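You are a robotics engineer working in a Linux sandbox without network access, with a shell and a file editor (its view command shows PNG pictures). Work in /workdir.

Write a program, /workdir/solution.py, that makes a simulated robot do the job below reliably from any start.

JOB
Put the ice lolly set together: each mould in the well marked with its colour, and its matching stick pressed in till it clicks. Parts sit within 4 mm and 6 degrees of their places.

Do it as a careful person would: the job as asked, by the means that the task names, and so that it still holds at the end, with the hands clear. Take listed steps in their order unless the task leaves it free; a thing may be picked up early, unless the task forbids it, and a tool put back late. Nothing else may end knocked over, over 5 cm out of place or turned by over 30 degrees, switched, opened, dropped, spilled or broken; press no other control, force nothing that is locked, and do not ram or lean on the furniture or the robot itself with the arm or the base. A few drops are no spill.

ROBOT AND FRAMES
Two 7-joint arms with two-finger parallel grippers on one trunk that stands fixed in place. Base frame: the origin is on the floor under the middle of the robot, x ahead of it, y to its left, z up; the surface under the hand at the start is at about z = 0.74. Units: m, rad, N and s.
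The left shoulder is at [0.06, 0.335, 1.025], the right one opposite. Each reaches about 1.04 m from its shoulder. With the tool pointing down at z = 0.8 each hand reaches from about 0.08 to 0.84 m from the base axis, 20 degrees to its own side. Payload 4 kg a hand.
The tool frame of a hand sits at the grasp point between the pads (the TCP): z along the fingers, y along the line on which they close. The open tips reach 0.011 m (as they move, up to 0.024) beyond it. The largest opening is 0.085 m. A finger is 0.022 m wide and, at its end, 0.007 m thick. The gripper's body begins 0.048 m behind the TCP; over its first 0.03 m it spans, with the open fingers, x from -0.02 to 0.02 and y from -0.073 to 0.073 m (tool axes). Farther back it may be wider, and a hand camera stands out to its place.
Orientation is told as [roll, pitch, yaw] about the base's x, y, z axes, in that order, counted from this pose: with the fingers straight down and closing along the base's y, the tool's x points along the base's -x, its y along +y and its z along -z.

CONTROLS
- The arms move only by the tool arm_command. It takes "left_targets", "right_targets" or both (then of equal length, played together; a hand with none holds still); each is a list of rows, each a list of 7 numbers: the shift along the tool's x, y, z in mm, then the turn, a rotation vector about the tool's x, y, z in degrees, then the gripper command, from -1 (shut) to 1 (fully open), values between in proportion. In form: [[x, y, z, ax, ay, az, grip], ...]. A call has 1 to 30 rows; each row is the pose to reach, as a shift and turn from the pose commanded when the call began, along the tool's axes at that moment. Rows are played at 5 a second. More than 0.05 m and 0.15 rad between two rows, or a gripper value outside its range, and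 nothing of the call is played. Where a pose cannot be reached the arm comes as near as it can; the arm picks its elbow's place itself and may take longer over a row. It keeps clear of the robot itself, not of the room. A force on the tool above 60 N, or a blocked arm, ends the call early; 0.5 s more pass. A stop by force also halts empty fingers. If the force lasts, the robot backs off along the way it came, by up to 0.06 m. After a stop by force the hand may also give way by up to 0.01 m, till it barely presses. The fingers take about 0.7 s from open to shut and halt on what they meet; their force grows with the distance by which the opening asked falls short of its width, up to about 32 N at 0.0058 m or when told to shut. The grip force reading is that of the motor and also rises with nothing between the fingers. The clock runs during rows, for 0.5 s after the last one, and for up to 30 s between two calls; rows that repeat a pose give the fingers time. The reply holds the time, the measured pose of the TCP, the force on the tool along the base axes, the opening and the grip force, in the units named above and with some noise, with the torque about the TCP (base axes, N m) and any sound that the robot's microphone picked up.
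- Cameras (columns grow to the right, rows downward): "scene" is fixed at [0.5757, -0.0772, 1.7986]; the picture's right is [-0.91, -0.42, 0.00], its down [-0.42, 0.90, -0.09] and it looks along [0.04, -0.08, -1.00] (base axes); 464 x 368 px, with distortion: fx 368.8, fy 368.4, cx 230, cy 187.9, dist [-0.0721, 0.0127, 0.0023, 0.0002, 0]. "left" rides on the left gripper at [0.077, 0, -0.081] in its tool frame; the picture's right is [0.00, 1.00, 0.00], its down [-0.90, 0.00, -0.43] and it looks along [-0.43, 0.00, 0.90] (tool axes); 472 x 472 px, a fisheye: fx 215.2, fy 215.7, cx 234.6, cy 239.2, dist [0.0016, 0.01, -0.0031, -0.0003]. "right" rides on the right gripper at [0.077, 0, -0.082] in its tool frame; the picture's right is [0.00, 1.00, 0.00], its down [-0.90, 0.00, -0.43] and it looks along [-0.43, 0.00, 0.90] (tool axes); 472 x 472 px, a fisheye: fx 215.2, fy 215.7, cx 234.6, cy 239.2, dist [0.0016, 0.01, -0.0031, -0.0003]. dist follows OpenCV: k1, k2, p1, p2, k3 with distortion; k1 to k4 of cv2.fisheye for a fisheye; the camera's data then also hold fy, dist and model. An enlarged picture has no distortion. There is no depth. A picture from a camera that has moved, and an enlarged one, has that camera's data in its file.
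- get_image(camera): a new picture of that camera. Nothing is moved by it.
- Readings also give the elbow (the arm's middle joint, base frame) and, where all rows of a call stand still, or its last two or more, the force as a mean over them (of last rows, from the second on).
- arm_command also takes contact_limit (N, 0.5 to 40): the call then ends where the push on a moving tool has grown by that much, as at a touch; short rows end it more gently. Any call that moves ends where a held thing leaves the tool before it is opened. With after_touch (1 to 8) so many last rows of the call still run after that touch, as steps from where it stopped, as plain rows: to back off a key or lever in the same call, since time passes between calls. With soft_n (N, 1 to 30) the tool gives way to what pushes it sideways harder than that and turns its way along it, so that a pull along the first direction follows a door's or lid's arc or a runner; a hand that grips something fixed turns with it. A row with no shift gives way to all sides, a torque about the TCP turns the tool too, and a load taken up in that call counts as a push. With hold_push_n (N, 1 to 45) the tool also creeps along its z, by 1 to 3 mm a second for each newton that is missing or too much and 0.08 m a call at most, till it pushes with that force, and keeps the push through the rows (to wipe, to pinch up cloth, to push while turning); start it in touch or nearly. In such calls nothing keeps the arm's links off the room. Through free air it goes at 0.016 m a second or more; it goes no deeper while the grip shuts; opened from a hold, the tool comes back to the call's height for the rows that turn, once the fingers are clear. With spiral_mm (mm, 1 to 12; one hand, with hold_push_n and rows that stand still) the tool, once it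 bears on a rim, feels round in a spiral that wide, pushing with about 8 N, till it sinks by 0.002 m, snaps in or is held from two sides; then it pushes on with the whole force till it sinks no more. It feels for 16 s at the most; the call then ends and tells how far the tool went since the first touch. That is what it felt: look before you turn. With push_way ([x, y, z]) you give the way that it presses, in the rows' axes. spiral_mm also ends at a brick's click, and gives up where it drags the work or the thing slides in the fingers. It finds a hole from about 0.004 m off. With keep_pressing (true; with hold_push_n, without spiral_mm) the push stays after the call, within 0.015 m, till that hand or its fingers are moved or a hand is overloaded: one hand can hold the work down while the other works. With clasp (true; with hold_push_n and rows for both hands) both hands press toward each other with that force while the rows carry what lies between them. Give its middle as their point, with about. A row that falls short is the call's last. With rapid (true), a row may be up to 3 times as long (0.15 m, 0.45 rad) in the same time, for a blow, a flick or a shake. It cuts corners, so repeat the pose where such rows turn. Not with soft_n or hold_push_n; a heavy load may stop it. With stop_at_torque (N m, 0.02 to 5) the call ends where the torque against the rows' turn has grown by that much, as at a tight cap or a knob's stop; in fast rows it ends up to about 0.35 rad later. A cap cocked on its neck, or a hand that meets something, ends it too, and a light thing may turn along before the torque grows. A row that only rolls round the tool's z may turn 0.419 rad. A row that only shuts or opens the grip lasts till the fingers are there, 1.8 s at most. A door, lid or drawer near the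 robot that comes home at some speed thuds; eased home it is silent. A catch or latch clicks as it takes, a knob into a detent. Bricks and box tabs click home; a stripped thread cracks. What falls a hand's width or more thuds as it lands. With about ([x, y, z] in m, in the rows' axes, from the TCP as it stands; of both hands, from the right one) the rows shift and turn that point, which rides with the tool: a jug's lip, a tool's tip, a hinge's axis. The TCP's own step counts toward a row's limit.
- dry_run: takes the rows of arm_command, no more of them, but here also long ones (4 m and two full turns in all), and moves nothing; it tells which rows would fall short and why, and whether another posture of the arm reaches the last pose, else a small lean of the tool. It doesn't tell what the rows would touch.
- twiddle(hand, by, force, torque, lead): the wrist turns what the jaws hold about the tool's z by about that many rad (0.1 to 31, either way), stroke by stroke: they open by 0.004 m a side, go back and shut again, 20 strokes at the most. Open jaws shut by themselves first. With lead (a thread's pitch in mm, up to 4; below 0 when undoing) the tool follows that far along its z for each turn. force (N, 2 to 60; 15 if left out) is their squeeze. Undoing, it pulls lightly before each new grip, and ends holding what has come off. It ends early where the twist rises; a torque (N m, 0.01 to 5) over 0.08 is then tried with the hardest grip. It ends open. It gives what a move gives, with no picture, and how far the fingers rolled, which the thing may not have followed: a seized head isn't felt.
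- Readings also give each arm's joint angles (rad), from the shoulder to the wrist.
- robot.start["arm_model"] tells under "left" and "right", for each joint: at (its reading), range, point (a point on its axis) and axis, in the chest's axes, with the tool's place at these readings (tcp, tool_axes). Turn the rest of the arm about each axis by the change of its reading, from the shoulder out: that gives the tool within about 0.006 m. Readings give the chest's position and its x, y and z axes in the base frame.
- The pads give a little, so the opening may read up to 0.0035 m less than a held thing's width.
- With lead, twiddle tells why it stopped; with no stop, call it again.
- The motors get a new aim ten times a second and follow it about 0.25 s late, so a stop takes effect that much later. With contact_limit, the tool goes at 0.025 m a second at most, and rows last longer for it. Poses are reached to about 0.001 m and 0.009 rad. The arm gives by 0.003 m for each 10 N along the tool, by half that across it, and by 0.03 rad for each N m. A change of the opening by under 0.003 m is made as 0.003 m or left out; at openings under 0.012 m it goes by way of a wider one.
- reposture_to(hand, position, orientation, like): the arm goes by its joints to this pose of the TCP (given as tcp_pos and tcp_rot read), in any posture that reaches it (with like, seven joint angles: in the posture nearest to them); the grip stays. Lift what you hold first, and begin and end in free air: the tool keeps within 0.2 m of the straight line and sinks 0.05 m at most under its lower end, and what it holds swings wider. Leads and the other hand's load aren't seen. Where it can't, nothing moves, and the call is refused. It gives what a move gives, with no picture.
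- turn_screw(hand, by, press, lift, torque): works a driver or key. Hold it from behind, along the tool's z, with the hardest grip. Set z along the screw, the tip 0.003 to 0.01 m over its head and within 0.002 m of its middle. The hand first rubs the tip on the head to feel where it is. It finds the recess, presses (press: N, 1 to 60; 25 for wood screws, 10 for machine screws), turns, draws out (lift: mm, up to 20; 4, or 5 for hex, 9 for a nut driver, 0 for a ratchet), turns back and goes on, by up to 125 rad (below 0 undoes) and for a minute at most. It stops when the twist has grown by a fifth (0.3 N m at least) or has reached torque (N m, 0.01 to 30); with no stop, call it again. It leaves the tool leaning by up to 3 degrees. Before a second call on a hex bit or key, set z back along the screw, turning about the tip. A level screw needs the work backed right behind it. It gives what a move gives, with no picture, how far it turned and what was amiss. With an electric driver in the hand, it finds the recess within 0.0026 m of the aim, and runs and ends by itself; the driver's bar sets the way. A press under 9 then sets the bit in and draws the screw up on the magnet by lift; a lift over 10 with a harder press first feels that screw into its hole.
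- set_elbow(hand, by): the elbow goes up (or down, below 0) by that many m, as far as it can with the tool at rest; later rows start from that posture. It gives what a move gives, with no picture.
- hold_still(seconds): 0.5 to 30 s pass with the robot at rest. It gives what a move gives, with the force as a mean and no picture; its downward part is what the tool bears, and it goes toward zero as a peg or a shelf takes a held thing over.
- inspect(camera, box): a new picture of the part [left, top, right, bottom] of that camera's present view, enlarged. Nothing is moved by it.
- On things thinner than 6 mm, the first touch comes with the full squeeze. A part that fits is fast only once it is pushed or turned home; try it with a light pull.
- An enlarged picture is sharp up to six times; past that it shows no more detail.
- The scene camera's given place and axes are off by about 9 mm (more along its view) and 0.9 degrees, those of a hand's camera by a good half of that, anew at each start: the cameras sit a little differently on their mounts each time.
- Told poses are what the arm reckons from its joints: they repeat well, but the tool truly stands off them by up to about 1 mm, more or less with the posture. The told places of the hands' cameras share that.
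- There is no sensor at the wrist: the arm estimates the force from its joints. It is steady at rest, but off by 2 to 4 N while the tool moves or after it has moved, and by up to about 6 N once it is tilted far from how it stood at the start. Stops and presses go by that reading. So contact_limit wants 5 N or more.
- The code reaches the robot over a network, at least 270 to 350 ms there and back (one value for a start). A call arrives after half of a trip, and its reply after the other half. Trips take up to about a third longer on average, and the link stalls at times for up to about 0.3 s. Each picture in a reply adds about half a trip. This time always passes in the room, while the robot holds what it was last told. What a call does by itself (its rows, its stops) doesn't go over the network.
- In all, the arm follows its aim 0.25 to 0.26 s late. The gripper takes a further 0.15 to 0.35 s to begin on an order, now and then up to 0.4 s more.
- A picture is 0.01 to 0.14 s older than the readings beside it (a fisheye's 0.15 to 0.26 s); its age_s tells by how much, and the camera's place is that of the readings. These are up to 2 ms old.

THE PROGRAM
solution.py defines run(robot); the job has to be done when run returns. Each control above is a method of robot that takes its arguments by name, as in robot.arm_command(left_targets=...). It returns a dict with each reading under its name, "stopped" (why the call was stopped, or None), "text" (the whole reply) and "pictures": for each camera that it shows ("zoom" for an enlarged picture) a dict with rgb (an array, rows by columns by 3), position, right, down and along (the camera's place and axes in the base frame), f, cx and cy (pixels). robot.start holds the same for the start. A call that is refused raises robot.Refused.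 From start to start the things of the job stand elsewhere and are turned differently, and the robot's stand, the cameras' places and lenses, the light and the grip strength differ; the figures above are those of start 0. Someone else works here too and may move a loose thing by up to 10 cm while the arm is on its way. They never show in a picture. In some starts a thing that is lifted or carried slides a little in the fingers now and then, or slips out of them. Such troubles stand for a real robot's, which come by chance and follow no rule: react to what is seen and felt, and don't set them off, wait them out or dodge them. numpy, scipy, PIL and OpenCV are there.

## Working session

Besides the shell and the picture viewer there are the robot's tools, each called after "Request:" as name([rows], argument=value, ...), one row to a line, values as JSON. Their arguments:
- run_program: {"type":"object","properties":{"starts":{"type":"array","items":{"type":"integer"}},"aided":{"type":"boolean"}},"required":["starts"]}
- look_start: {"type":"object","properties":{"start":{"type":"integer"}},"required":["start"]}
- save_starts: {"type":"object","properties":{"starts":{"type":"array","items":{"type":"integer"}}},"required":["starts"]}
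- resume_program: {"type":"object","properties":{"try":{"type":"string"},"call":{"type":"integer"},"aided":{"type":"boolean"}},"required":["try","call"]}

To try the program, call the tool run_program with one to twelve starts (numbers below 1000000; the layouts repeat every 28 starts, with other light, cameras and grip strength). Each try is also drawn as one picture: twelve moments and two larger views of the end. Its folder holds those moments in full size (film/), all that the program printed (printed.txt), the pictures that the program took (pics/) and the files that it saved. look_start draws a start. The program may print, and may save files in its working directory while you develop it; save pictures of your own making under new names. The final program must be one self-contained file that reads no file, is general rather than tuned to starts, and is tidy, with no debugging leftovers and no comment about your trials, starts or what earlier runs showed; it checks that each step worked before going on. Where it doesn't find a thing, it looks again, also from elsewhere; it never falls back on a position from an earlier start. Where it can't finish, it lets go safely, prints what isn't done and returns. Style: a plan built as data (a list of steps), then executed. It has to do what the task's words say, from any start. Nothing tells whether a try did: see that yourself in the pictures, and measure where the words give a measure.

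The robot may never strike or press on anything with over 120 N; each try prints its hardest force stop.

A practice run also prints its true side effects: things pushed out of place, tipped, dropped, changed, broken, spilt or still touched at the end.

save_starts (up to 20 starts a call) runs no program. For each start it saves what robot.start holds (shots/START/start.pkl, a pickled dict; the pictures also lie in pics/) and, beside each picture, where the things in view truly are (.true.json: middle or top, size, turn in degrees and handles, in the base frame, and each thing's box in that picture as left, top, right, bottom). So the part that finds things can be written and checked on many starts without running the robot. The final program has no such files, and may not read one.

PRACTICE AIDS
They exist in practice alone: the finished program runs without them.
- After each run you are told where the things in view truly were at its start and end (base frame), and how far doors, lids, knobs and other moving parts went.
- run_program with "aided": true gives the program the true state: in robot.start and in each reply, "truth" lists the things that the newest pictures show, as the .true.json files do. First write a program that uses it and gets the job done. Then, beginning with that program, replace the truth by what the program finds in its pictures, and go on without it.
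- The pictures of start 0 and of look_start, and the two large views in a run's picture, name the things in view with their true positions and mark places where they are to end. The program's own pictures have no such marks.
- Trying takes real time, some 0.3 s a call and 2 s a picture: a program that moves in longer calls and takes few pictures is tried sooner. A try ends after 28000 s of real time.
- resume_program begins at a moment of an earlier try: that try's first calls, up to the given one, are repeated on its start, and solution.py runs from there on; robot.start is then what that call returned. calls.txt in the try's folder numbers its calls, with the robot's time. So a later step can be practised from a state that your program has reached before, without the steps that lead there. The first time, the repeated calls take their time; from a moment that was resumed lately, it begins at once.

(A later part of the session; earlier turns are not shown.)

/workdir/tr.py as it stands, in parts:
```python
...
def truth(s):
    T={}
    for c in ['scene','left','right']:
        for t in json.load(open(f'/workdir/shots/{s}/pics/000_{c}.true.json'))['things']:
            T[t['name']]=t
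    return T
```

View /workdir/v/a.png

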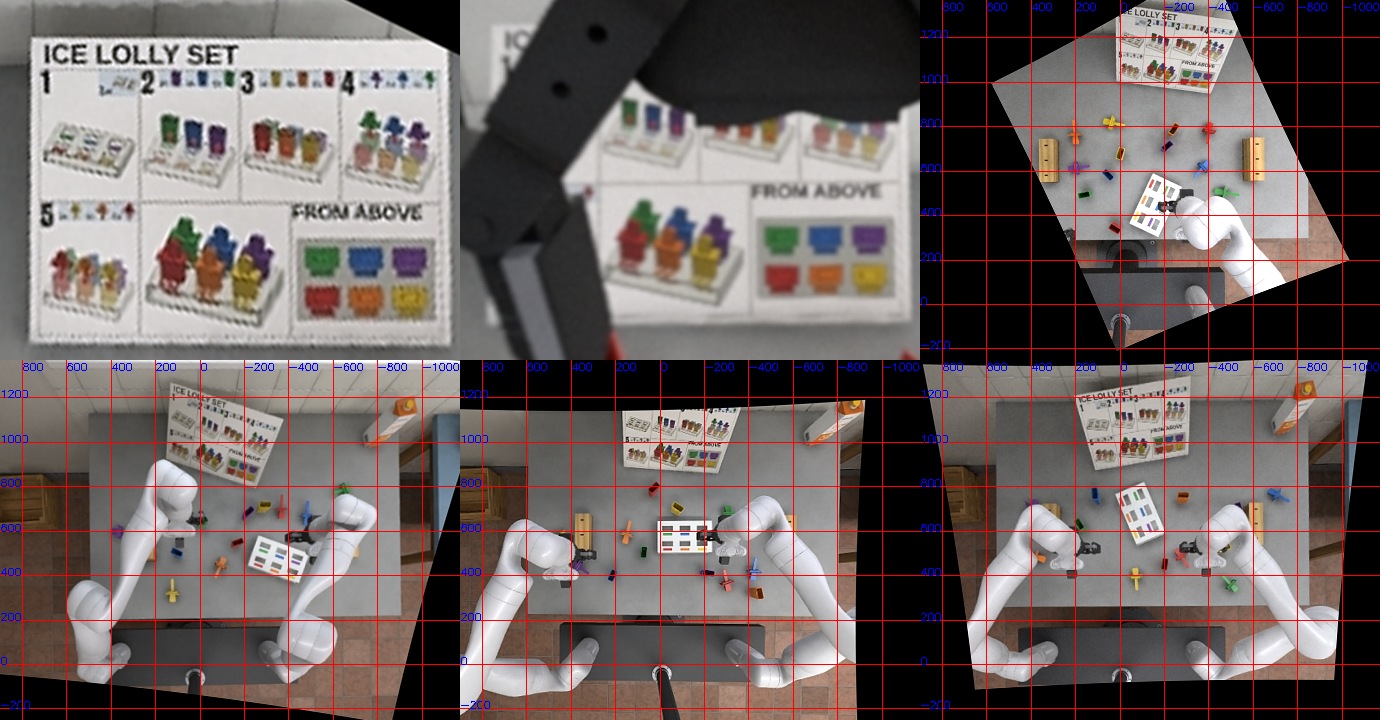

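```bash
cd /workdir && ls && cat src/a_head.py src/b_kin.py src/c_shapes.py
```

```text
base0.py
col.py
devv.py
exp.py
m1.py
m2.pkl
m2.py
m3.py
m4.py
m5.py
ml.py
mont.py
pics
runs
shots
solution.py
src
start0
tr.py
v
import itertools
from dataclasses import dataclass, field

import cv2
import numpy as np
from scipy.optimize import least_squares
from scipy.spatial.transform import Rotation

HANDS = ("left", "right")
X, Y, Z = np.eye(3)
TOOL_DOWN = np.diag([-1.0, 1.0, -1.0])


# ---------------------------------------------------------------- rigid motions

def turn(vector):
    return Rotation.from_rotvec(vector).as_matrix()


def turn_vector(matrix):
    return Rotation.from_matrix(matrix).as_rotvec()


def frame(position=(0, 0, 0), axes=None):
    pose = np.eye(4)
    pose[:3, 3] = position
    if axes is not None:
        pose[:3, :3] = axes
    return pose


def nudge(vector):
    """A small motion: three shifts, then a rotation vector."""
    return frame(vector[:3], turn(vector[3:6]))


def inverse(pose):
    axes = pose[:3, :3].T
    return frame(-axes @ pose[:3, 3], axes)


def carry(pose, points):
    return np.asarray(points) @ pose[:3, :3].T + pose[:3, 3]


def shifted(pose, vector):
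    return frame(vector) @ pose


def gap(a, b):
    """Distance and angle between two poses."""
    cosine = (np.sum(a[:3, :3] * b[:3, :3]) - 1) / 2
    return np.linalg.norm(a[:3, 3] - b[:3, 3]), np.arccos(np.clip(cosine, -1, 1))


def between(a, b, share):
    spin = turn(share * turn_vector(b[:3, :3] @ a[:3, :3].T))
    return frame(a[:3, 3] + share * (b[:3, 3] - a[:3, 3]), spin @ a[:3, :3])


def unit(vector):
    return vector / np.maximum(np.linalg.norm(vector, axis=-1, keepdims=True), 1e-12)


def heading(pose):
    return np.arctan2(pose[1, 0], pose[0, 0])


def wrap(angle):
    return (angle + np.pi) % (2 * np.pi) - np.pi


def many_turns(axis, angles):
    """Rotation matrices about one unit axis, for an array of angles."""
    cross = np.cross(np.eye(3), axis)
    sine, cosine = np.sin(angles)[..., None, None], np.cos(angles)[..., None, None]
    return np.eye(3) + sine * cross + (1 - cosine) * (cross @ cross)


# ---------------------------------------------------------------- arm kinematics

class Arm:
    """Forward and inverse kinematics of one arm, for many postures at once."""

    def __init__(self, model, chest):
        points = np.array(model["point"], float) + chest
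        axes = unit(np.array(model["axis"], float))
        tool = frame(np.array(model["tcp"]) + chest, np.array(model["tool_axes"], float).T)
        for i, angle in enumerate(model["at"]):
            back = turn(-angle * axes[i])
            points[i + 1:] = (points[i + 1:] - points[i]) @ back.T + points[i]
            axes[i + 1:] = axes[i + 1:] @ back.T
            tool = frame(points[i] - back @ points[i], back) @ tool
        tool[:3, :3] = turn(turn_vector(tool[:3, :3]))
        self.points, self.axes, self.tool = points, axes, tool
        self.low, self.high = np.array(model["range"], float).T
        self.signs = np.sign(axes.sum(axis=1))
        self.shoulder = points[1]
        self.upper = np.linalg.norm(points[3] - points[1])
        self.fore = np.linalg.norm(points[5] - points[3])
        self.hand = np.linalg.norm(tool[:3, 3] - points[5])

    def forward(self, q):
        """Tool poses, joint points and joint axes for postures q (n by 7)."""
        q = np.atleast_2d(q)
        spin, shift = np.tile(np.eye(3), (len(q), 1, 1)), np.zeros((len(q), 3))
        points, axes = np.empty((len(q), 7, 3)), np.empty((len(q), 7, 3))
        for i in range(7):
            points[:, i] = spin @ self.points[i] + shift
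            axes[:, i] = spin @ self.axes[i]
            spin = spin @ many_turns(self.axes[i], q[:, i])
            shift = points[:, i] - spin @ self.points[i]
        tools = np.tile(np.eye(4), (len(q), 1, 1))
        tools[:, :3, :3] = spin @ self.tool[:3, :3]
        tools[:, :3, 3] = spin @ self.tool[:3, 3] + shift
        return tools, points, axes

    def refine(self, q, goals, rounds=6):
        """Damped Newton steps from postures q to tool poses; also tells which arrived."""
        q = np.array(np.atleast_2d(q), float)
        goals = np.broadcast_to(goals, (len(q), 4, 4))
        for round_ in range(rounds + 1):
            tools, points, axes = self.forward(q)
            error = np.c_[goals[:, :3, 3] - tools[:, :3, 3],
                          turn_vector(goals[:, :3, :3] @ tools[:, :3, :3].transpose(0, 2, 1))]
            if round_ == rounds or np.abs(error).max() < 1e-4:
                return q, np.abs(error).max(axis=1) < 1e-3
            jacobian = np.concatenate([np.cross(axes, tools[:, None, :3, 3] - points), axes], axis=2)
            square = jacobian.transpose(0, 2, 1) @ jacobian + 1e-5 * np.eye(6)
            step = (jacobian @ np.linalg.solve(square, error[..., None]))[..., 0]
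            q += step / np.maximum(1, np.abs(step).max(axis=1, keepdims=True) / 0.4)

    def solve(self, goals, swivels):
        """Near postures (goals by swivels by 7) for an ideal arm; swivel 0 has the elbow on top."""
        reach = goals[:, :3, 3] - self.hand * goals[:, :3, 2] - self.shoulder
        span = np.linalg.norm(reach, axis=1)
        ahead = reach / span[:, None]
        side = unit(np.cross(Z, ahead))
        up = np.cross(ahead, side)
        bend = np.arccos(np.clip((span ** 2 - self.upper ** 2 - self.fore ** 2)
                                 / (2 * self.upper * self.fore), -1, 1))
        lift = np.arctan2(self.fore * np.sin(bend), self.upper + self.fore * np.cos(bend))[:, None, None]
        out = np.cos(swivels)[:, None] * up[:, None] + np.sin(swivels)[:, None] * side[:, None]
        along = np.cos(lift) * ahead[:, None] + np.sin(lift) * out
        hinge = np.cross(out, ahead[:, None])
        upper = np.stack([np.cross(hinge, along), hinge, along], axis=-1)
        fore = upper @ many_turns(Y, bend)[:, None]
        wrist = fore.transpose(0, 1, 3, 2) @ (goals[:, :3, :3] @ self.tool[:3, :3].T)[:, None]

        def three_angles(m):
            return [np.arctan2(m[..., 1, 2], m[..., 0, 2]), np.arccos(np.clip(m[..., 2, 2], -1, 1)),
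                    np.arctan2(m[..., 2, 1], -m[..., 2, 0])]

        bends = np.broadcast_to(bend[:, None], upper.shape[:2])
        return np.stack(three_angles(upper) + [bends] + three_angles(wrist), axis=-1) * self.signs

    def slack(self, q):
        """How far each posture is from the nearest joint end."""
        return np.minimum(q - self.low, self.high - q).min(axis=-1)


# ---------------------------------------------------------------- shapes

def mm(*values):
    return np.array(values, float) / 1000


def box(low, high):
    """A box from two corners in mm, as (pose, half size)."""
    low, high = mm(*low), mm(*high)
    return frame((low + high) / 2), np.abs(high - low) / 2


def moved(pose, boxes):
    return [(pose @ place, half) for place, half in boxes]


def loft(*sections):
    """Corners of a convex body through rounded rectangles (z, half x, half y, radius), in mm."""
    arc = np.linspace(0, np.pi / 2, 3)
    corners = []
    for z, a, b, r in sections:
        quarter = np.c_[a - r + r * np.cos(arc), b - r + r * np.sin(arc), np.full(3, z)]
        corners += [quarter * (i, j, 1) for i in (-1, 1) for j in (-1, 1)]
    return np.unique(np.concatenate(corners), axis=0) / 1000


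def tongue(root, end, root_half, end_half, radius, half_thickness):
    """Corners of a flat plate along z with a rounded end, in mm."""
    way, arc = np.sign(end - root), np.linspace(0, np.pi / 2, 5)
    corners = []
    for inset, y in ((0, half_thickness - 0.7), (0.7, half_thickness)):
        x = np.r_[root_half - inset, end_half - radius + (radius - inset) * np.cos(arc)]
        z = np.r_[root, end - way * radius + way * (radius - inset) * np.sin(arc)]
        corners += [np.c_[i * x, np.full(6, j * y), z] for i in (-1, 1) for j in (-1, 1)]
    return np.concatenate(corners) / 1000


# A mould's frame lies in its rim and a stick's under its cap, so they coincide once it is pressed in.
PIECES = {
    "mould": [loft((0, 24.2, 12.3, 4), (-0.8, 24.95, 13, 4.5), (-83.2, 20.5, 8.85, 4.5), (-84, 19.8, 8.2, 4))],
    "stick": [loft((0, 28, 16, 1), (0.8, 28.8, 16.8, 1.8), (2.65, 28.8, 16.8, 1.8), (3.45, 28, 16, 1)),
              tongue(3.45, 41.4, 10.7, 13.8, 7.7, 5.65), tongue(-6, -62.1, 5.9, 5.9, 4.9, 2),
              loft((0, 22.9, 11.5, 1), (-6, 19.7, 8.4, 1))],
    "holder": [loft((0, 34, 94, 0), (4, 34, 94, 0)), loft((4, 30, 90, 0), (64, 30, 90, 0))],
}
SOLIDS = {
    "mould": [box((-25, -13, -40), (25, 13, 0)), box((-23, -11, -85), (23, 11, -40))],
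    "stick": [box((-29, -17, 0), (29, 17, 3.5)), box((-14, -6, 3.5), (14, 6, 42)),
              box((-6, -2, -62), (6, 2, -6)), box((-22, -10, -6), (22, 10, 0))],
    "holder": [box((-34, -94, 0), (34, 94, 4)), box((-30, -90, 4), (30, 90, 64))],
    "stand": [box((-118, -68, -40), (118, 68, 0))],
}
```

```bash
cd /workdir && cat src/d_view.py src/e_fit.py src/x_dev.py && cat exp.py && cat tr.py mont.py ml.py devv.py
```

```text
# ---------------------------------------------------------------- pictures

HUES = {"red": (-15, 13), "orange": (13, 30.5), "wood": (30.5, 42), "yellow": (42, 62),
        "green": (95, 155), "blue": (200, 235), "purple": (255, 300)}
PAINT = {name: i + 1 for i, name in enumerate(HUES)}
GREY, UNSURE = 0, len(HUES) + 1


def grey_balance(rgb, guess=None):
    """Channel gains that make the table top grey."""
    pixels = cv2.blur(rgb.astype(np.float32), (5, 5))[::4, ::4].reshape(-1, 3)
    pixels = pixels[(pixels.min(axis=1) > 55) & (pixels.max(axis=1) < 235)]
    tint = np.ones(3) if guess is None else guess
    shares = pixels / pixels.mean(axis=1, keepdims=True)
    for width in (0.2, 0.1, 0.04) if guess is None else (0.04,):
        near = shares[np.abs(shares - tint).max(axis=1) < width]
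        if len(near) > 300:
            tint = np.median(near, axis=0)
    return tint


def camera_pose(picture):
    axes = np.array([picture["right"], picture["down"], picture["along"]], float).T
    return frame(picture["position"], turn(turn_vector(axes)))


class View:
    """One picture with its camera, and each pixel sorted by colour."""

    def __init__(self, picture, camera, tint, mount=np.eye(4)):
        self.camera = camera
        self.told = camera_pose(picture)
        self.pose = self.told @ mount
        self.focus = np.array([picture["f"], picture.get("fy", picture["f"])])
        self.middle = np.array([picture["cx"], picture["cy"]])
        self.model, self.dist = picture.get("model"), picture.get("dist")
        self.blinds = []
        self.rgb = picture["rgb"].astype(np.float32) / grey_balance(picture["rgb"], tint).astype(np.float32)
        hue, saturation, value = cv2.split(cv2.cvtColor(cv2.GaussianBlur(self.rgb, (0, 0), 0.8), cv2.COLOR_RGB2HSV))
        hue = (hue + 40) % 360 - 40
        self.value = value
        self.paint = np.where((saturation < 0.17) & (value > 50), GREY, UNSURE).astype(np.uint8)
        self.tone = np.zeros_like(self.paint)
        for name, (low, high) in HUES.items():
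            self.tone[(saturation * value > 6) & (hue >= low) & (hue < high)] = PAINT[name]
        coloured = (self.tone > 0) & (saturation > 0.27) & (saturation * value > 9)
        self.paint[coloured] = self.tone[coloured]
        self.saturation = saturation

    def project(self, points, pose=None):
        pose = self.pose if pose is None else pose
        local = (points - pose[:3, 3]) @ pose[:3, :3]
        if self.model == "fisheye":
            radius = np.maximum(np.hypot(local[..., 0], local[..., 1]), 1e-9)
            angle = np.arctan2(radius, local[..., 2])
            bent = angle * np.polyval([*self.dist[::-1], 1], np.minimum(angle, 1.3) ** 2)
            return local[..., :2] * (bent / radius)[..., None] * self.focus + self.middle
        flat = local[..., :2] / np.maximum(local[..., 2:], 1e-4)
        if self.dist is not None:
            k1, k2, p1, p2, k3 = self.dist
            x, y = flat[..., 0], flat[..., 1]
            r2 = np.minimum(x * x + y * y, 1.6)
            gain = 1 + r2 * (k1 + r2 * (k2 + r2 * k3))
            flat = np.stack([x * gain + 2 * p1 * x * y + p2 * (r2 + 2 * x * x),
                             y * gain + 2 * p2 * x * y + p1 * (r2 + 2 * y * y)], axis=-1)
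        return flat * self.focus + self.middle

    def rays(self, pixels):
        flat = (np.asarray(pixels, float).reshape(-1, 2) - self.middle) / self.focus
        if self.model == "fisheye":
            bent = np.linalg.norm(flat, axis=1, keepdims=True)
            angle = bent
            for _ in range(4):
                angle = bent / np.polyval([*self.dist[::-1], 1], np.minimum(angle, 1.3) ** 2)
            local = np.c_[unit(flat) * np.sin(angle), np.cos(angle)]
        else:
            if self.dist is not None:
                flat = cv2.undistortPoints(flat[:, None], np.eye(3), np.array(self.dist, float))[:, 0]
            local = unit(np.c_[flat, np.ones(len(flat))])
        return local @ self.pose[:3, :3].T

    def at_height(self, pixels, height):
        rays = self.rays(pixels)
        return self.pose[:3, 3] + rays * (height - self.pose[2, 3]) / np.minimum(rays[:, 2:], -1e-3)

    def inside(self, pixels, border=1):
        size = np.array(self.paint.shape[::-1])
        fits = np.all((pixels >= border) & (pixels <= size - 1 - border), axis=-1)
        if self.model == "fisheye":
            fits &= np.linalg.norm(pixels - self.middle, axis=-1) < size[0] / 2 - 4 - border
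        return fits

    def index(self, pixels):
        spots = np.clip(np.rint(pixels), 0, np.array(self.paint.shape[::-1]) - 1).astype(int)
        return spots[..., 1], spots[..., 0]

    def paint_at(self, pixels):
        return np.where(self.inside(pixels), self.paint[self.index(pixels)], UNSURE)

    def strength(self, colour, pixels):
        index = self.index(pixels)
        return np.where(self.tone[index] == PAINT[colour], self.saturation[index], 0)

    def scale_at(self, point):
        """Pixels to a metre at a point."""
        return self.focus[0] / np.linalg.norm(point - self.pose[:3, 3])

    def blobs(self, colour, least=12):
        """The pixel lists of the patches of one colour."""
        mask = cv2.morphologyEx((self.paint == PAINT[colour]).astype(np.uint8), cv2.MORPH_OPEN, np.ones((2, 2)))
        count, index, stats, _ = cv2.connectedComponentsWithStats(mask)
        return [np.argwhere(index == i)[:, ::-1].astype(float) for i in range(1, count) if stats[i, 4] >= least]


def hidden(eye, points, boxes, margin=0.0):
    """Which points lie behind or inside one of the boxes (pose, half size), seen from the eye."""
    if not boxes:
        return np.zeros(len(points), bool)
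    poses, halves = np.array([b[0] for b in boxes]), np.array([b[1] for b in boxes])[:, None] + margin
    start = (eye - poses[:, None, :3, 3]) @ poses[:, :3, :3]
    way = (points - eye) @ poses[:, :3, :3]
    way[np.abs(way) < 1e-9] = 1e-9
    one, other = (-halves - start) / way, (halves - start) / way
    enter, leave = np.minimum(one, other).max(axis=2), np.maximum(one, other).min(axis=2)
    return ((enter < leave) & (enter < 1) & (enter > 0)).any(axis=0)


def outline(pieces, eye, spacing, twins=()):
    """Points on the silhouette of convex pieces, and the outward direction at each.

    Twins are other pieces of the same colour, against which no edge shows."""
    ahead = unit(np.mean([piece.mean(axis=0) for piece in pieces], axis=0) - eye)
    across = unit(np.cross(ahead, X if abs(ahead[0]) < 0.8 else Y))
    axes = np.array([across, np.cross(ahead, across), ahead])

    def flatten(points):
        local = (points - eye) @ axes.T
        return local[:, :2] / np.maximum(local[:, 2:], 1e-3)

    rims = []
    for piece in [*pieces, *twins]:
        rims.append(piece[cv2.convexHull(flatten(piece).astype(np.float32), returnPoints=False)[:, 0]])
    points, outward, owner = [], [], []
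    for i, rim in enumerate(rims[:len(pieces)]):
        sides = np.roll(rim, -1, axis=0) - rim
        normals = np.cross(sides, unit(rim - eye))
        lengths = np.linalg.norm(normals, axis=1)
        ends = np.cumsum(lengths)
        marks = np.arange(spacing / 2, ends[-1], spacing)
        side = np.searchsorted(ends, marks)
        points.append(rim[side] + sides[side] * (1 - (ends[side] - marks) / lengths[side])[:, None])
        outward.append(unit(normals[side]))
        owner.append(np.full(len(side), i))
    points, outward, owner = np.concatenate(points), np.concatenate(outward), np.concatenate(owner)
    free = np.ones(len(points), bool)
    probes = flatten(points + 0.0012 * outward)
    for i, rim in enumerate(rims):
        corners = flatten(rim)
        sides, offsets = np.roll(corners, -1, axis=0) - corners, probes[:, None] - corners
        covered = (sides[:, 0] * offsets[..., 1] - sides[:, 1] * offsets[..., 0] > 0).all(axis=1)
        free &= ~covered | (owner == i)
    return points[free], outward[free]


def find_edges(view, colour, points, outward, reach):
    """Where the colour really ends near each outline point: which were found, image normals, pixels."""
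    pixels = view.project(points)
    normals = unit(view.project(points + 1e-4 * outward) - pixels)
    steps = np.arange(-np.ceil(reach) - 3, np.ceil(reach) + 4)
    own = view.strength(colour, pixels[:, None] + steps[:, None] * normals[:, None])
    before, after = (own[:, :-5] + own[:, 1:-4]) / 2, (own[:, 4:-1] + own[:, 5:]) / 2
    half = (before + after) / 2
    ends = (before > 0.16) & (after < 0.45 * before) & (own[:, 2:-3] >= half) & (own[:, 3:-2] < half)
    places = steps[2:-3] + 0.5
    rough = pixels + places[np.argmin(np.where(ends, np.abs(places), 1e9), axis=1)][:, None] * normals
    fine = np.arange(-3.5, 3.01, 0.5)
    spots = (rough[:, None] + fine[:, None] * normals[:, None]).astype(np.float32)
    profile = cv2.remap(view.rgb, spots[..., 0], spots[..., 1], cv2.INTER_LINEAR)
    profile -= 0.85 * profile.mean(axis=2, keepdims=True)
    inner, outer = profile[:, :2].mean(axis=1), profile[:, -2:].mean(axis=1)
    contrast = np.maximum(np.sum((inner - outer) ** 2, axis=1), 1e-6)
    share = np.einsum("nsc,nc->ns", profile - outer[:, None], inner - outer) / contrast[:, None]
    edge = fine[0] - 0.25 + 0.5 * np.clip(2 * share - 0.5, 0, 1).sum(axis=1)
    found = ends.any(axis=1) & (contrast > 100) & view.inside(rough, 4)
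    return found, normals, rough + edge[:, None] * normals


def fit_pose(pieces, colour, views, guess, spread, reach, blinds=(), twins=(), axes=np.eye(3)):
    """Draws a pose to the edges in the views. Spread tells how far it may shift and turn about the axes.

    Returns the pose, the share of its outline that lies on an edge, and how many points were in sight."""
    pose, agree, seen = guess.copy(), 0.0, 0
    basis = np.kron(np.eye(2), axes)
    prior = basis @ np.diag(1 / np.asarray(spread, float) ** 2) @ basis.T
    for width in [reach, reach, 0.6 * reach, 0.35 * reach, min(0.002, reach), 0.0012, 0.0012]:
        placed = [carry(pose, piece) for piece in pieces]
        normal, pull, good, seen = np.zeros((6, 6)), np.zeros(6), 0, 0
        for view in views:
            eye, scale = view.pose[:3, 3], view.scale_at(pose[:3, 3])
            points, outward = outline(placed, eye, max(0.002, 2 / scale), twins)
            clear = view.inside(view.project(points), 5) & ~hidden(eye, points, [*view.blinds, *blinds])
            points, outward = points[clear], outward[clear]
            if len(points) == 0:
                continue
            pixels = max(width * scale, 2.0)
            found, normals, edges = find_edges(view, colour, points, outward, pixels)
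            here = view.project(points)
            miss = np.sum(normals * (here - edges), axis=1)
            slope = np.stack([np.sum(normals * (view.project(points + 1e-5 * a) - here), axis=1)
                              for a in (X, Y, Z)], axis=1) / 1e-5
            jacobian = np.c_[slope, np.cross(points - pose[:3, 3], slope)]
            weight = found / (1 + (miss / (0.4 * pixels)) ** 2) / (0.8 + 0.0003 * scale) ** 2
            normal += jacobian.T @ (jacobian * weight[:, None])
            pull += jacobian.T @ (weight * miss)
            good += np.sum(found & (np.abs(miss) < max(1.2, 0.001 * scale)))
            seen += len(points)
        away = np.r_[pose[:3, 3] - guess[:3, 3], turn_vector(pose[:3, :3] @ guess[:3, :3].T)]
        step = -np.linalg.solve(normal + prior + 1e-3 * np.diag(np.diag(normal)), pull + prior @ away)
        pose = frame(pose[:3, 3] + step[:3], turn(step[3:]) @ pose[:3, :3])
        agree = good / max(seen, 1)
    return pose, agree, seen


import pickle, time
def rpy2R(r): return Rotation.from_euler('xyz',r).as_matrix()@TOOL_DOWN
def R2rpy(R): return Rotation.from_matrix(R@TOOL_DOWN).as_euler('xyz')
class B:
    def __init__(s,robot):
        s.r=robot; s.last=dict(robot.start); s.grip={'left':1,'right':1}; s.log=[]
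        s.arm={h:Arm(robot.start['arm_model'][h],np.array(robot.start['chest position'])) for h in HANDS} if 'arm_model' in robot.start else None
    def up(s,o):
        s.last.update(o); return o
    def pose(s,h): return frame(s.last[h+'_tcp_pos'],rpy2R(s.last[h+'_tcp_rot']))
    def q(s,h): return np.array(s.last[h+'_joint angles'])
    def brief(s,h,o,tag=''):
        print(tag,'t',o['t'],o[h+'_tcp_pos'],o[h+'_tcp_rot'],'F',o[h+'_force'],'w',o[h+'_width'],o[h+'_finger_force'],'q',o[h+'_joint angles'],o['stopped'],{k:v for k,v in o.items() if not k.startswith(('left_','right_','chest','left joints','right joints')) and k not in('t','text','stopped','truth','pictures')})
    def go(s,h,T,grip=None,step=0.04,astep=0.13,hold=1,**kw):
        if grip is not None: s.grip[h]=grip
        while True:
            D=inverse(s.pose(h))@T; d=D[:3,3]; w=turn_vector(D[:3,:3])
            n=int(max(1,np.ceil(np.linalg.norm(d)/step),np.ceil(np.linalg.norm(w)/astep)))
            rows=[[*(d*1000*k/n),*np.degrees(w*k/n),s.grip[h]] for k in range(1,min(n,30-hold)+1)]
            rows+=[rows[-1]]*hold
            o=s.up(s.r.arm_command(**{h+'_targets':[[float(v) for v in r] for r in rows]},**kw))
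            if n<=30-hold or o['stopped']: return o
    def rel(s,h,rows,**kw):
        s.grip[h]=rows[-1][6]
        return s.up(s.r.arm_command(**{h+'_targets':[[float(v) for v in r] for r in rows]},**kw))
    def ik(s,h,T):
        A=s.arm[h]; sw=np.linspace(-1.2,1.2,13); q=A.solve(T[None],sw)[0]; q,ok=A.refine(q,T)
        c=0.3*np.abs(sw-(0.4 if h=='left' else -0.4))+3*np.maximum(0,0.4-A.slack(q))+100*(~ok)+100*(A.slack(q)<0.03)+2*np.maximum(0,0.5-np.abs(q[:,5]))
        return q[np.argmin(c)] if c.min()<50 else None
    def jump(s,h,T):
        q=s.ik(h,T)
        if q is None: print('no ik'); return None
        t0=s.last['t']; q0=s.q(h)
        try: o=s.up(s.r.reposture_to(hand=h,position=T[:3,3].tolist(),orientation=R2rpy(T[:3,:3]).tolist(),like=q.tolist()))
        except s.r.Refused as e: print('refused',e); return None
        print('jump dq %.2f'%np.abs(q-q0).max(),'dt %.1f'%(o['t']-t0),'qerr',np.round(s.q(h)-q,2),'err',np.round(gap(s.pose(h),T),4),o['stopped'])
        return o
    def pic(s,h,box=None,tag=''):
        o=s.r.get_image(camera=h) if box is None else s.r.inspect(camera=h,box=[int(v) for v in box])
        s.up(o); s.log.append((tag,h,box,dict(s.last),o)); return o
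    def zoomat(s,h,p,r,tag=''):
        c=s.r.start['pictures'][h] if 'arm_model' in s.r.start else dict(f=215.2,cx=234.6,cy=239.2)
        C=s.pose(h)@CAM; v=carry(inverse(C),p); th=np.arctan2(np.hypot(v[0],v[1]),v[2]); uv=c['f']*th*unit(v[:2])+[c['cx'],c['cy']]
        k=c['f']*r/np.linalg.norm(v)
        return s.pic(h,np.clip([uv[0]-k,uv[1]-k,uv[0]+k,uv[1]+k],0,471),tag)
    def save(s): pickle.dump(s.log,open('log.pkl','wb'))
CAM=frame([0.0767,0,-0.0813],np.array([[0,1,0],[-0.9018,0,-0.4322],[-0.4322,0,0.9018]]).T)
def lookpose(p,d,yaw,tilt):
    R=turn(Z*yaw)@turn(Y*tilt)@TOOL_DOWN
    return frame(np.array(p)-R@(CAM[:3,3]+d*CAM[:3,2]),R)
def tru(o,n):
    for t in o['truth']:
        if t['name']==n: return t
np.set_printoptions(precision=4,suppress=True,linewidth=150)
def tip(w): return 0.0105+np.sqrt(0.0571**2-(w/2-0.0049)**2)-0.043
def G(w): return w/0.085*2-1
def run(robot):
    b=B(robot); h='right'
    MT=nudge(np.array([0.0052,-0.001,0.0109,0.0024,0.0086,-0.0007])); tint=grey_balance(robot.start['pictures'][h]['rgb'])
    def see(kind,col,T,spread,box=None,tag='',twins=(),blinds=()):
        o=b.zoomat(h,T[:3,3]-T[:3,2]*0.02,0.07,tag); v=View(o['pictures']['zoom'],h,tint,MT); tool=v.told@inverse(CAM)
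        v.blinds=moved(tool,[box_((-11,s*500*b.last[h+'_width'],-30),(11,s*(500*b.last[h+'_width']+12),25)) for s in (1,-1)]) if box else []
        P,a,n=fit_pose(PIECES[kind],col,[v],T,spread,0.006,blinds,twins); D=inverse(T)@P
        print('see',tag,kind,'%.2f'%a,n,D[:3,3]*1000,np.degrees(turn_vector(D[:3,:3]))); return P,tool
    b.go("left",frame([0.43,0.4,1.1],turn(Z*0.3)@TOOL_DOWN))
    S=frame([0.4684,-0.1556,0.78],turn(Z*np.radians(154.4)))
    M=frame([0.518,0.1405,0.825],turn(Z*np.radians(-79)))
    g=frame([0,0,-0.016],turn(Z*np.pi/2)@turn(Y*-0.45)@TOOL_DOWN)@frame([0,0,-0.021])
    b.jump(h,shifted(M@g,Z*0.09)); b.go(h,shifted(M@g,Z*0.05),grip=G(0.075),hold=3)
    M,_=see('mould','green',M,[.02,.02,.0005,.003,.003,.3])
    b.go(h,M@g); b.rel(h,[[0,0,0,0,0,0,-1]]); b.go(h,shifted(M@g,Z*0.12))
    W=S@frame([-0.075,0.036,0.049])
    see('mould','green',b.pose(h)@inverse(g),[.005]*3+[.1]*3,1,'held')
    b.jump(h,shifted(W@g,Z*0.12)); b.go(h,shifted(W@g,Z*0.06))
    P,tool=see('mould','green',b.pose(h)@inverse(g),[.005]*3+[.1]*3,1,'held'); g=inverse(P)@tool; b.go(h,shifted(W@g,Z*0.055))
    for d in [(0,0),(1.5,0),(-1.5,0),(0,1.5),(0,-1.5),(2.5,0),(-2.5,0),(0,2.5),(0,-2.5)]:
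        Wd=W@frame([d[0]/1000,d[1]/1000,0]); b.go(h,shifted(Wd@g,Z*0.042),hold=2); e=(inverse(W)@b.pose(h)@inverse(g))
        o=b.go(h,shifted(Wd@g,Z*0.030),contact_limit=5); print(d,carry(e,[0,0,-0.085])*1000,(inverse(W)@b.pose(h)@inverse(g))[:3,3]*1000,bool(o['stopped']),tru(o,'lolly stand')['centre']); b.go(h,shifted(Wd@g,Z*0.042))
    b.go(h,shifted(W@g,Z*0.042),hold=2)
    b.brief(h,b.go(h,shifted(W@g,Z*-0.004),contact_limit=6),'down')
    b.rel(h,[[0,0,0,0,0,0,G(0.065)]]); b.go(h,shifted(W@g,Z*0.08)); o=b.pic(h); print(tru(o,'green lolly mould'))
    K=np.array([[-0.9853,0.0453,0.1648,0.5184],[0.1709,0.2736,0.9465,-0.4575],[-0.0022,0.9608,-0.2774,0.7575],[0,0,0,1]]); K[:3,:3]=turn(turn_vector(K[:3,:3]))
    th=np.radians(50); z=np.array([0,-np.sin(th),-np.cos(th)]); x=np.array([0,np.cos(th),-np.sin(th)])
    g=frame(np.array([0,-0.001,0.017])-z*tip(0.025),np.c_[x,np.cross(z,x),z])
    pre=K@g@frame([0,0,-0.06])
    b.jump(h,shifted(pre,Z*0.12)); b.go(h,pre,grip=G(0.05),hold=3)
    K,_=see('stick','green',K,[.02,.02,.0005,.003,.003,.3])
    b.go(h,K@g,contact_limit=6); b.rel(h,[[0,0,0,0,0,0,-1]]); b.go(h,shifted(K@g,Z*0.2))
    see('stick','green',b.pose(h)@inverse(g),[.005]*3+[.1]*3,1,'held')
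    W=S@frame([-0.075,0.036,0.049])
    b.jump(h,shifted(W@g,Z*0.2)); b.jump(h,shifted(W@g,Z*0.12)); b.go(h,shifted(W@g,Z*0.085))
    P,tool=see('stick','green',b.pose(h)@inverse(g),[.005]*3+[.1]*3,1,'held'); g=inverse(P)@tool
    W,_=see('mould','green',W,[.005]*3+[.03]*3,1,'held',blinds=moved(S,SOLIDS['stand']))
    b.go(h,shifted(W@g,Z*0.015)); b.pic(h,[150,130,320,340],'held')
    b.brief(h,b.go(h,shifted(W@g,Z*-0.006),contact_limit=6),'down'); o=b.pic(h); print(tru(o,'green lolly stick')['foot_top_z'])
    for k in range(8):
        d=b.pose(h)[:3,:3].T@(-Z*1.5); o=b.rel(h,[[*d,0,0,0,-1]]*3); print(o[h+'_tcp_pos'],o[h+'_force'],tru(o,'green lolly stick')['foot_top_z'],[l for l in o['text'].split('\n') if not l.startswith(('left','right','chest','t:'))])
        if abs(o[h+'_force'][2])>40 or o['stopped']: break
    b.pic(h,[150,130,320,340],'held')
    b.rel(h,[[0,0,0,0,0,0,G(0.045)]]); b.rel(h,[[0,0,-40,0,0,0,G(.045)]]); o=b.pic(h,tag='done'); print(tru(o,'green lolly stick'),tru(o,'green lolly mould'))
    b.save()
box_=box
import json,pickle
def truth(s):
    T={}
    for c in ['scene','left','right']:
        for t in json.load(open(f'/workdir/shots/{s}/pics/000_{c}.true.json'))['things']:
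            T[t['name']]=t
    return T
import sys
from PIL import Image
def mont(files,out,cols=3,sz=620):
    ims=[Image.open(f).convert('RGB') if isinstance(f,str) else Image.fromarray(f) for f in files]
    rows=(len(ims)+cols-1)//cols
    W=Image.new('RGB',(cols*sz,rows*sz))
    for i,im in enumerate(ims):
        k=sz/max(im.size); W.paste(im.resize((int(im.width*k),int(im.height*k)),Image.LANCZOS),(sz*(i%cols),sz*(i//cols)))
    W.save(out)
if __name__=='__main__':
    mont(sys.argv[3:],'/workdir/v/a.png',int(sys.argv[1]),int(sys.argv[2]))
import sys,pickle
from mont import mont
L=pickle.load(open(sys.argv[1]+'/log.pkl','rb'))
mont([list(l[4]['pictures'].values())[0]['rgb'] for l in L if l[0] in sys.argv[4:]],'v/a.png',int(sys.argv[2]),int(sys.argv[3]))
import sys,pickle
for f in ['a_head','b_kin','c_shapes','d_view','e_fit','x_dev']: exec(open(f'/workdir/src/{f}.py').read())
np.set_printoptions(precision=4,suppress=True,linewidth=150)
from mont import mont
```

View /workdir/start0/pics/000_scene.png

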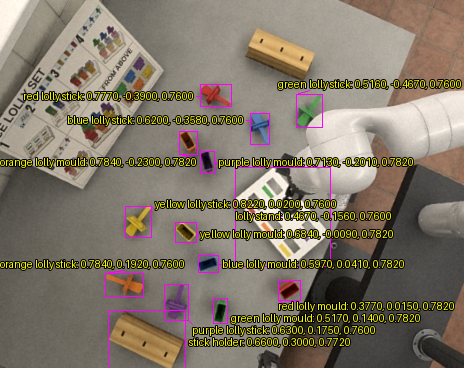

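```bash
cd /workdir && ls runs runs/009* runs/004*/ runs/004*/pics | head -120; python3 -c "
from tr import truth
for k,v in truth(0).items(): print(v)
"; python3 -c "
import pickle
s=pickle.load(open('shots/0/start.pkl','rb'))
print(s.keys()); print({k:v for k,v in s['pictures']['right'].items() if k!='rgb'})
"
```

```text
runs:
003_start0
004_start0
005_start0
006_start0
007_start0
008_start0
009_start0

runs/004_start0/:
calls.txt
film
film.png
log.pkl
pics
printed.txt
solution.py

runs/004_start0/pics:
000_left.json
000_left.png
000_right.json
000_right.png
000_scene.json
000_scene.png
002_right.json
002_right.png
003_zoom.json
003_zoom.png
006_right.json
006_right.png
007_zoom.json
007_zoom.png
009_right.json
009_right.png
010_zoom.json
010_zoom.png
013_right.json
013_right.png
014_zoom.json
014_zoom.png
017_right.json
017_right.png
018_zoom.json
018_zoom.png
021_right.json
021_right.png
022_zoom.json
022_zoom.png
024_right.json
024_right.png
025_zoom.json
025_zoom.png
028_right.json
028_right.png
029_zoom.json
029_zoom.png
032_right.json
032_right.png
033_zoom.json
033_zoom.png
035_right.json
035_right.png
036_zoom.json
036_zoom.png
039_right.json
039_right.png
040_zoom.json
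040_zoom.png
043_right.json
043_right.png
044_zoom.json
044_zoom.png
046_right.json
046_right.png
047_zoom.json
047_zoom.png
050_right.json
050_right.png
051_zoom.json
051_zoom.png
054_right.json
054_right.png
055_zoom.json
055_zoom.png
057_right.json
057_right.png
058_zoom.json
058_zoom.png
061_right.json
061_right.png
062_zoom.json
062_zoom.png
065_right.json
065_right.png
066_zoom.json
066_zoom.png
068_right.json
068_right.png
069_zoom.json
069_zoom.png

runs/009_start0:
calls.txt
film
film.png
log.pkl
pics
printed.txt
solution.py
{'name': 'lolly stand', 'centre': [0.467, -0.156, 0.76], 'size': [0.236, 0.136, 0.04], 'yaw': 154.0, 'tilt': 0, 'foot_top_z': [0.74, 0.78], 'box': [195, 82, 350, 253]}
{'name': 'red lolly mould', 'centre': [0.377, 0.015, 0.782], 'size': [0.05, 0.026, 0.085], 'yaw': 57.0, 'tilt': 0, 'foot_top_z': [0.74, 0.825], 'box': [346, 101, 404, 148]}
{'name': 'orange lolly mould', 'centre': [0.784, -0.23, 0.782], 'size': [0.05, 0.026, 0.085], 'yaw': 145.0, 'tilt': 0, 'foot_top_z': [0.74, 0.825], 'box': [210, 308, 233, 348]}
{'name': 'yellow lolly mould', 'centre': [0.684, -0.009, 0.782], 'size': [0.05, 0.026, 0.085], 'yaw': 162.0, 'tilt': 0, 'foot_top_z': [0.74, 0.825], 'box': [317, 267, 353, 309]}
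{'name': 'green lolly mould', 'centre': [0.517, 0.14, 0.782], 'size': [0.05, 0.026, 0.085], 'yaw': -79.0, 'tilt': 0, 'foot_top_z': [0.74, 0.825], 'box': [390, 199, 433, 228]}
{'name': 'blue lolly mould', 'centre': [0.597, 0.041, 0.782], 'size': [0.05, 0.026, 0.085], 'yaw': 44.0, 'tilt': 0, 'foot_top_z': [0.74, 0.825], 'box': [347, 231, 385, 274]}
{'name': 'purple lolly mould', 'centre': [0.713, -0.201, 0.782], 'size': [0.05, 0.026, 0.085], 'yaw': -49.0, 'tilt': 0, 'foot_top_z': [0.74, 0.825], 'box': [223, 283, 252, 327]}
{'name': 'red lolly stick', 'centre': [0.777, -0.39, 0.76], 'size': [0.058, 0.034, 0.104], 'yaw': 77.0, 'tilt': 106, 'foot_top_z': [0.729, 0.791], 'box': [142, 301, 169, 326]}
{'name': 'orange lolly stick', 'centre': [0.784, 0.192, 0.76], 'size': [0.058, 0.034, 0.104], 'yaw': -88.0, 'tilt': 106, 'foot_top_z': [0.729, 0.791], 'box': [370, 286, 397, 325]}
{'name': 'yellow lolly stick', 'centre': [0.822, 0.02, 0.76], 'size': [0.058, 0.034, 0.104], 'yaw': 164.0, 'tilt': 106, 'foot_top_z': [0.729, 0.791]}
{'name': 'green lolly stick', 'centre': [0.516, -0.467, 0.76], 'size': [0.058, 0.034, 0.104], 'yaw': 170.0, 'tilt': 106, 'foot_top_z': [0.729, 0.791], 'box': [69, 186, 122, 224]}
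{'name': 'blue lolly stick', 'centre': [0.62, -0.358, 0.76], 'size': [0.058, 0.034, 0.104], 'yaw': 45.0, 'tilt': 106, 'foot_top_z': [0.729, 0.791], 'box': [136, 240, 169, 274]}
{'name': 'purple lolly stick', 'centre': [0.63, 0.175, 0.76], 'size': [0.058, 0.034, 0.104], 'yaw': -173.0, 'tilt': 106, 'foot_top_z': [0.729, 0.791], 'box': [387, 241, 413, 270]}
{'name': 'stick holder', 'centre': [0.66, 0.3, 0.772], 'size': [0.068, 0.188, 0.064], 'yaw': -90.0, 'tilt': 0, 'foot_top_z': [0.74, 0.804], 'box': [401, 227, 455, 306]}
dict_keys(['stopped', 'text', 't', 'left_tcp_pos', 'left_tcp_rot', 'left_force', 'left_torque', 'left_width', 'left_finger_force', 'left_joint angles', 'left_elbow', 'right_tcp_pos', 'right_tcp_rot', 'right_force', 'right_torque', 'right_width', 'right_finger_force', 'right_joint angles', 'right_elbow', 'chest position', 'chest axes', 'pictures', 'arm_model'])
{'position': array([ 0.4236, -0.2138,  1.1075]), 'right': array([-1.e-03,  1.e+00,  6.e-04]), 'down': array([9.015e-01, 6.000e-04, 4.328e-01]), 'along': array([ 4.328e-01,  9.000e-04, -9.015e-01]), 'f': 215.2, 'cx': 234.6, 'cy': 239.2, 'fy': 215.7, 'dist': array([ 0.0016,  0.01  , -0.0031, -0.0003]), 'model': 'fisheye', 'age_s': 0.228}
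```

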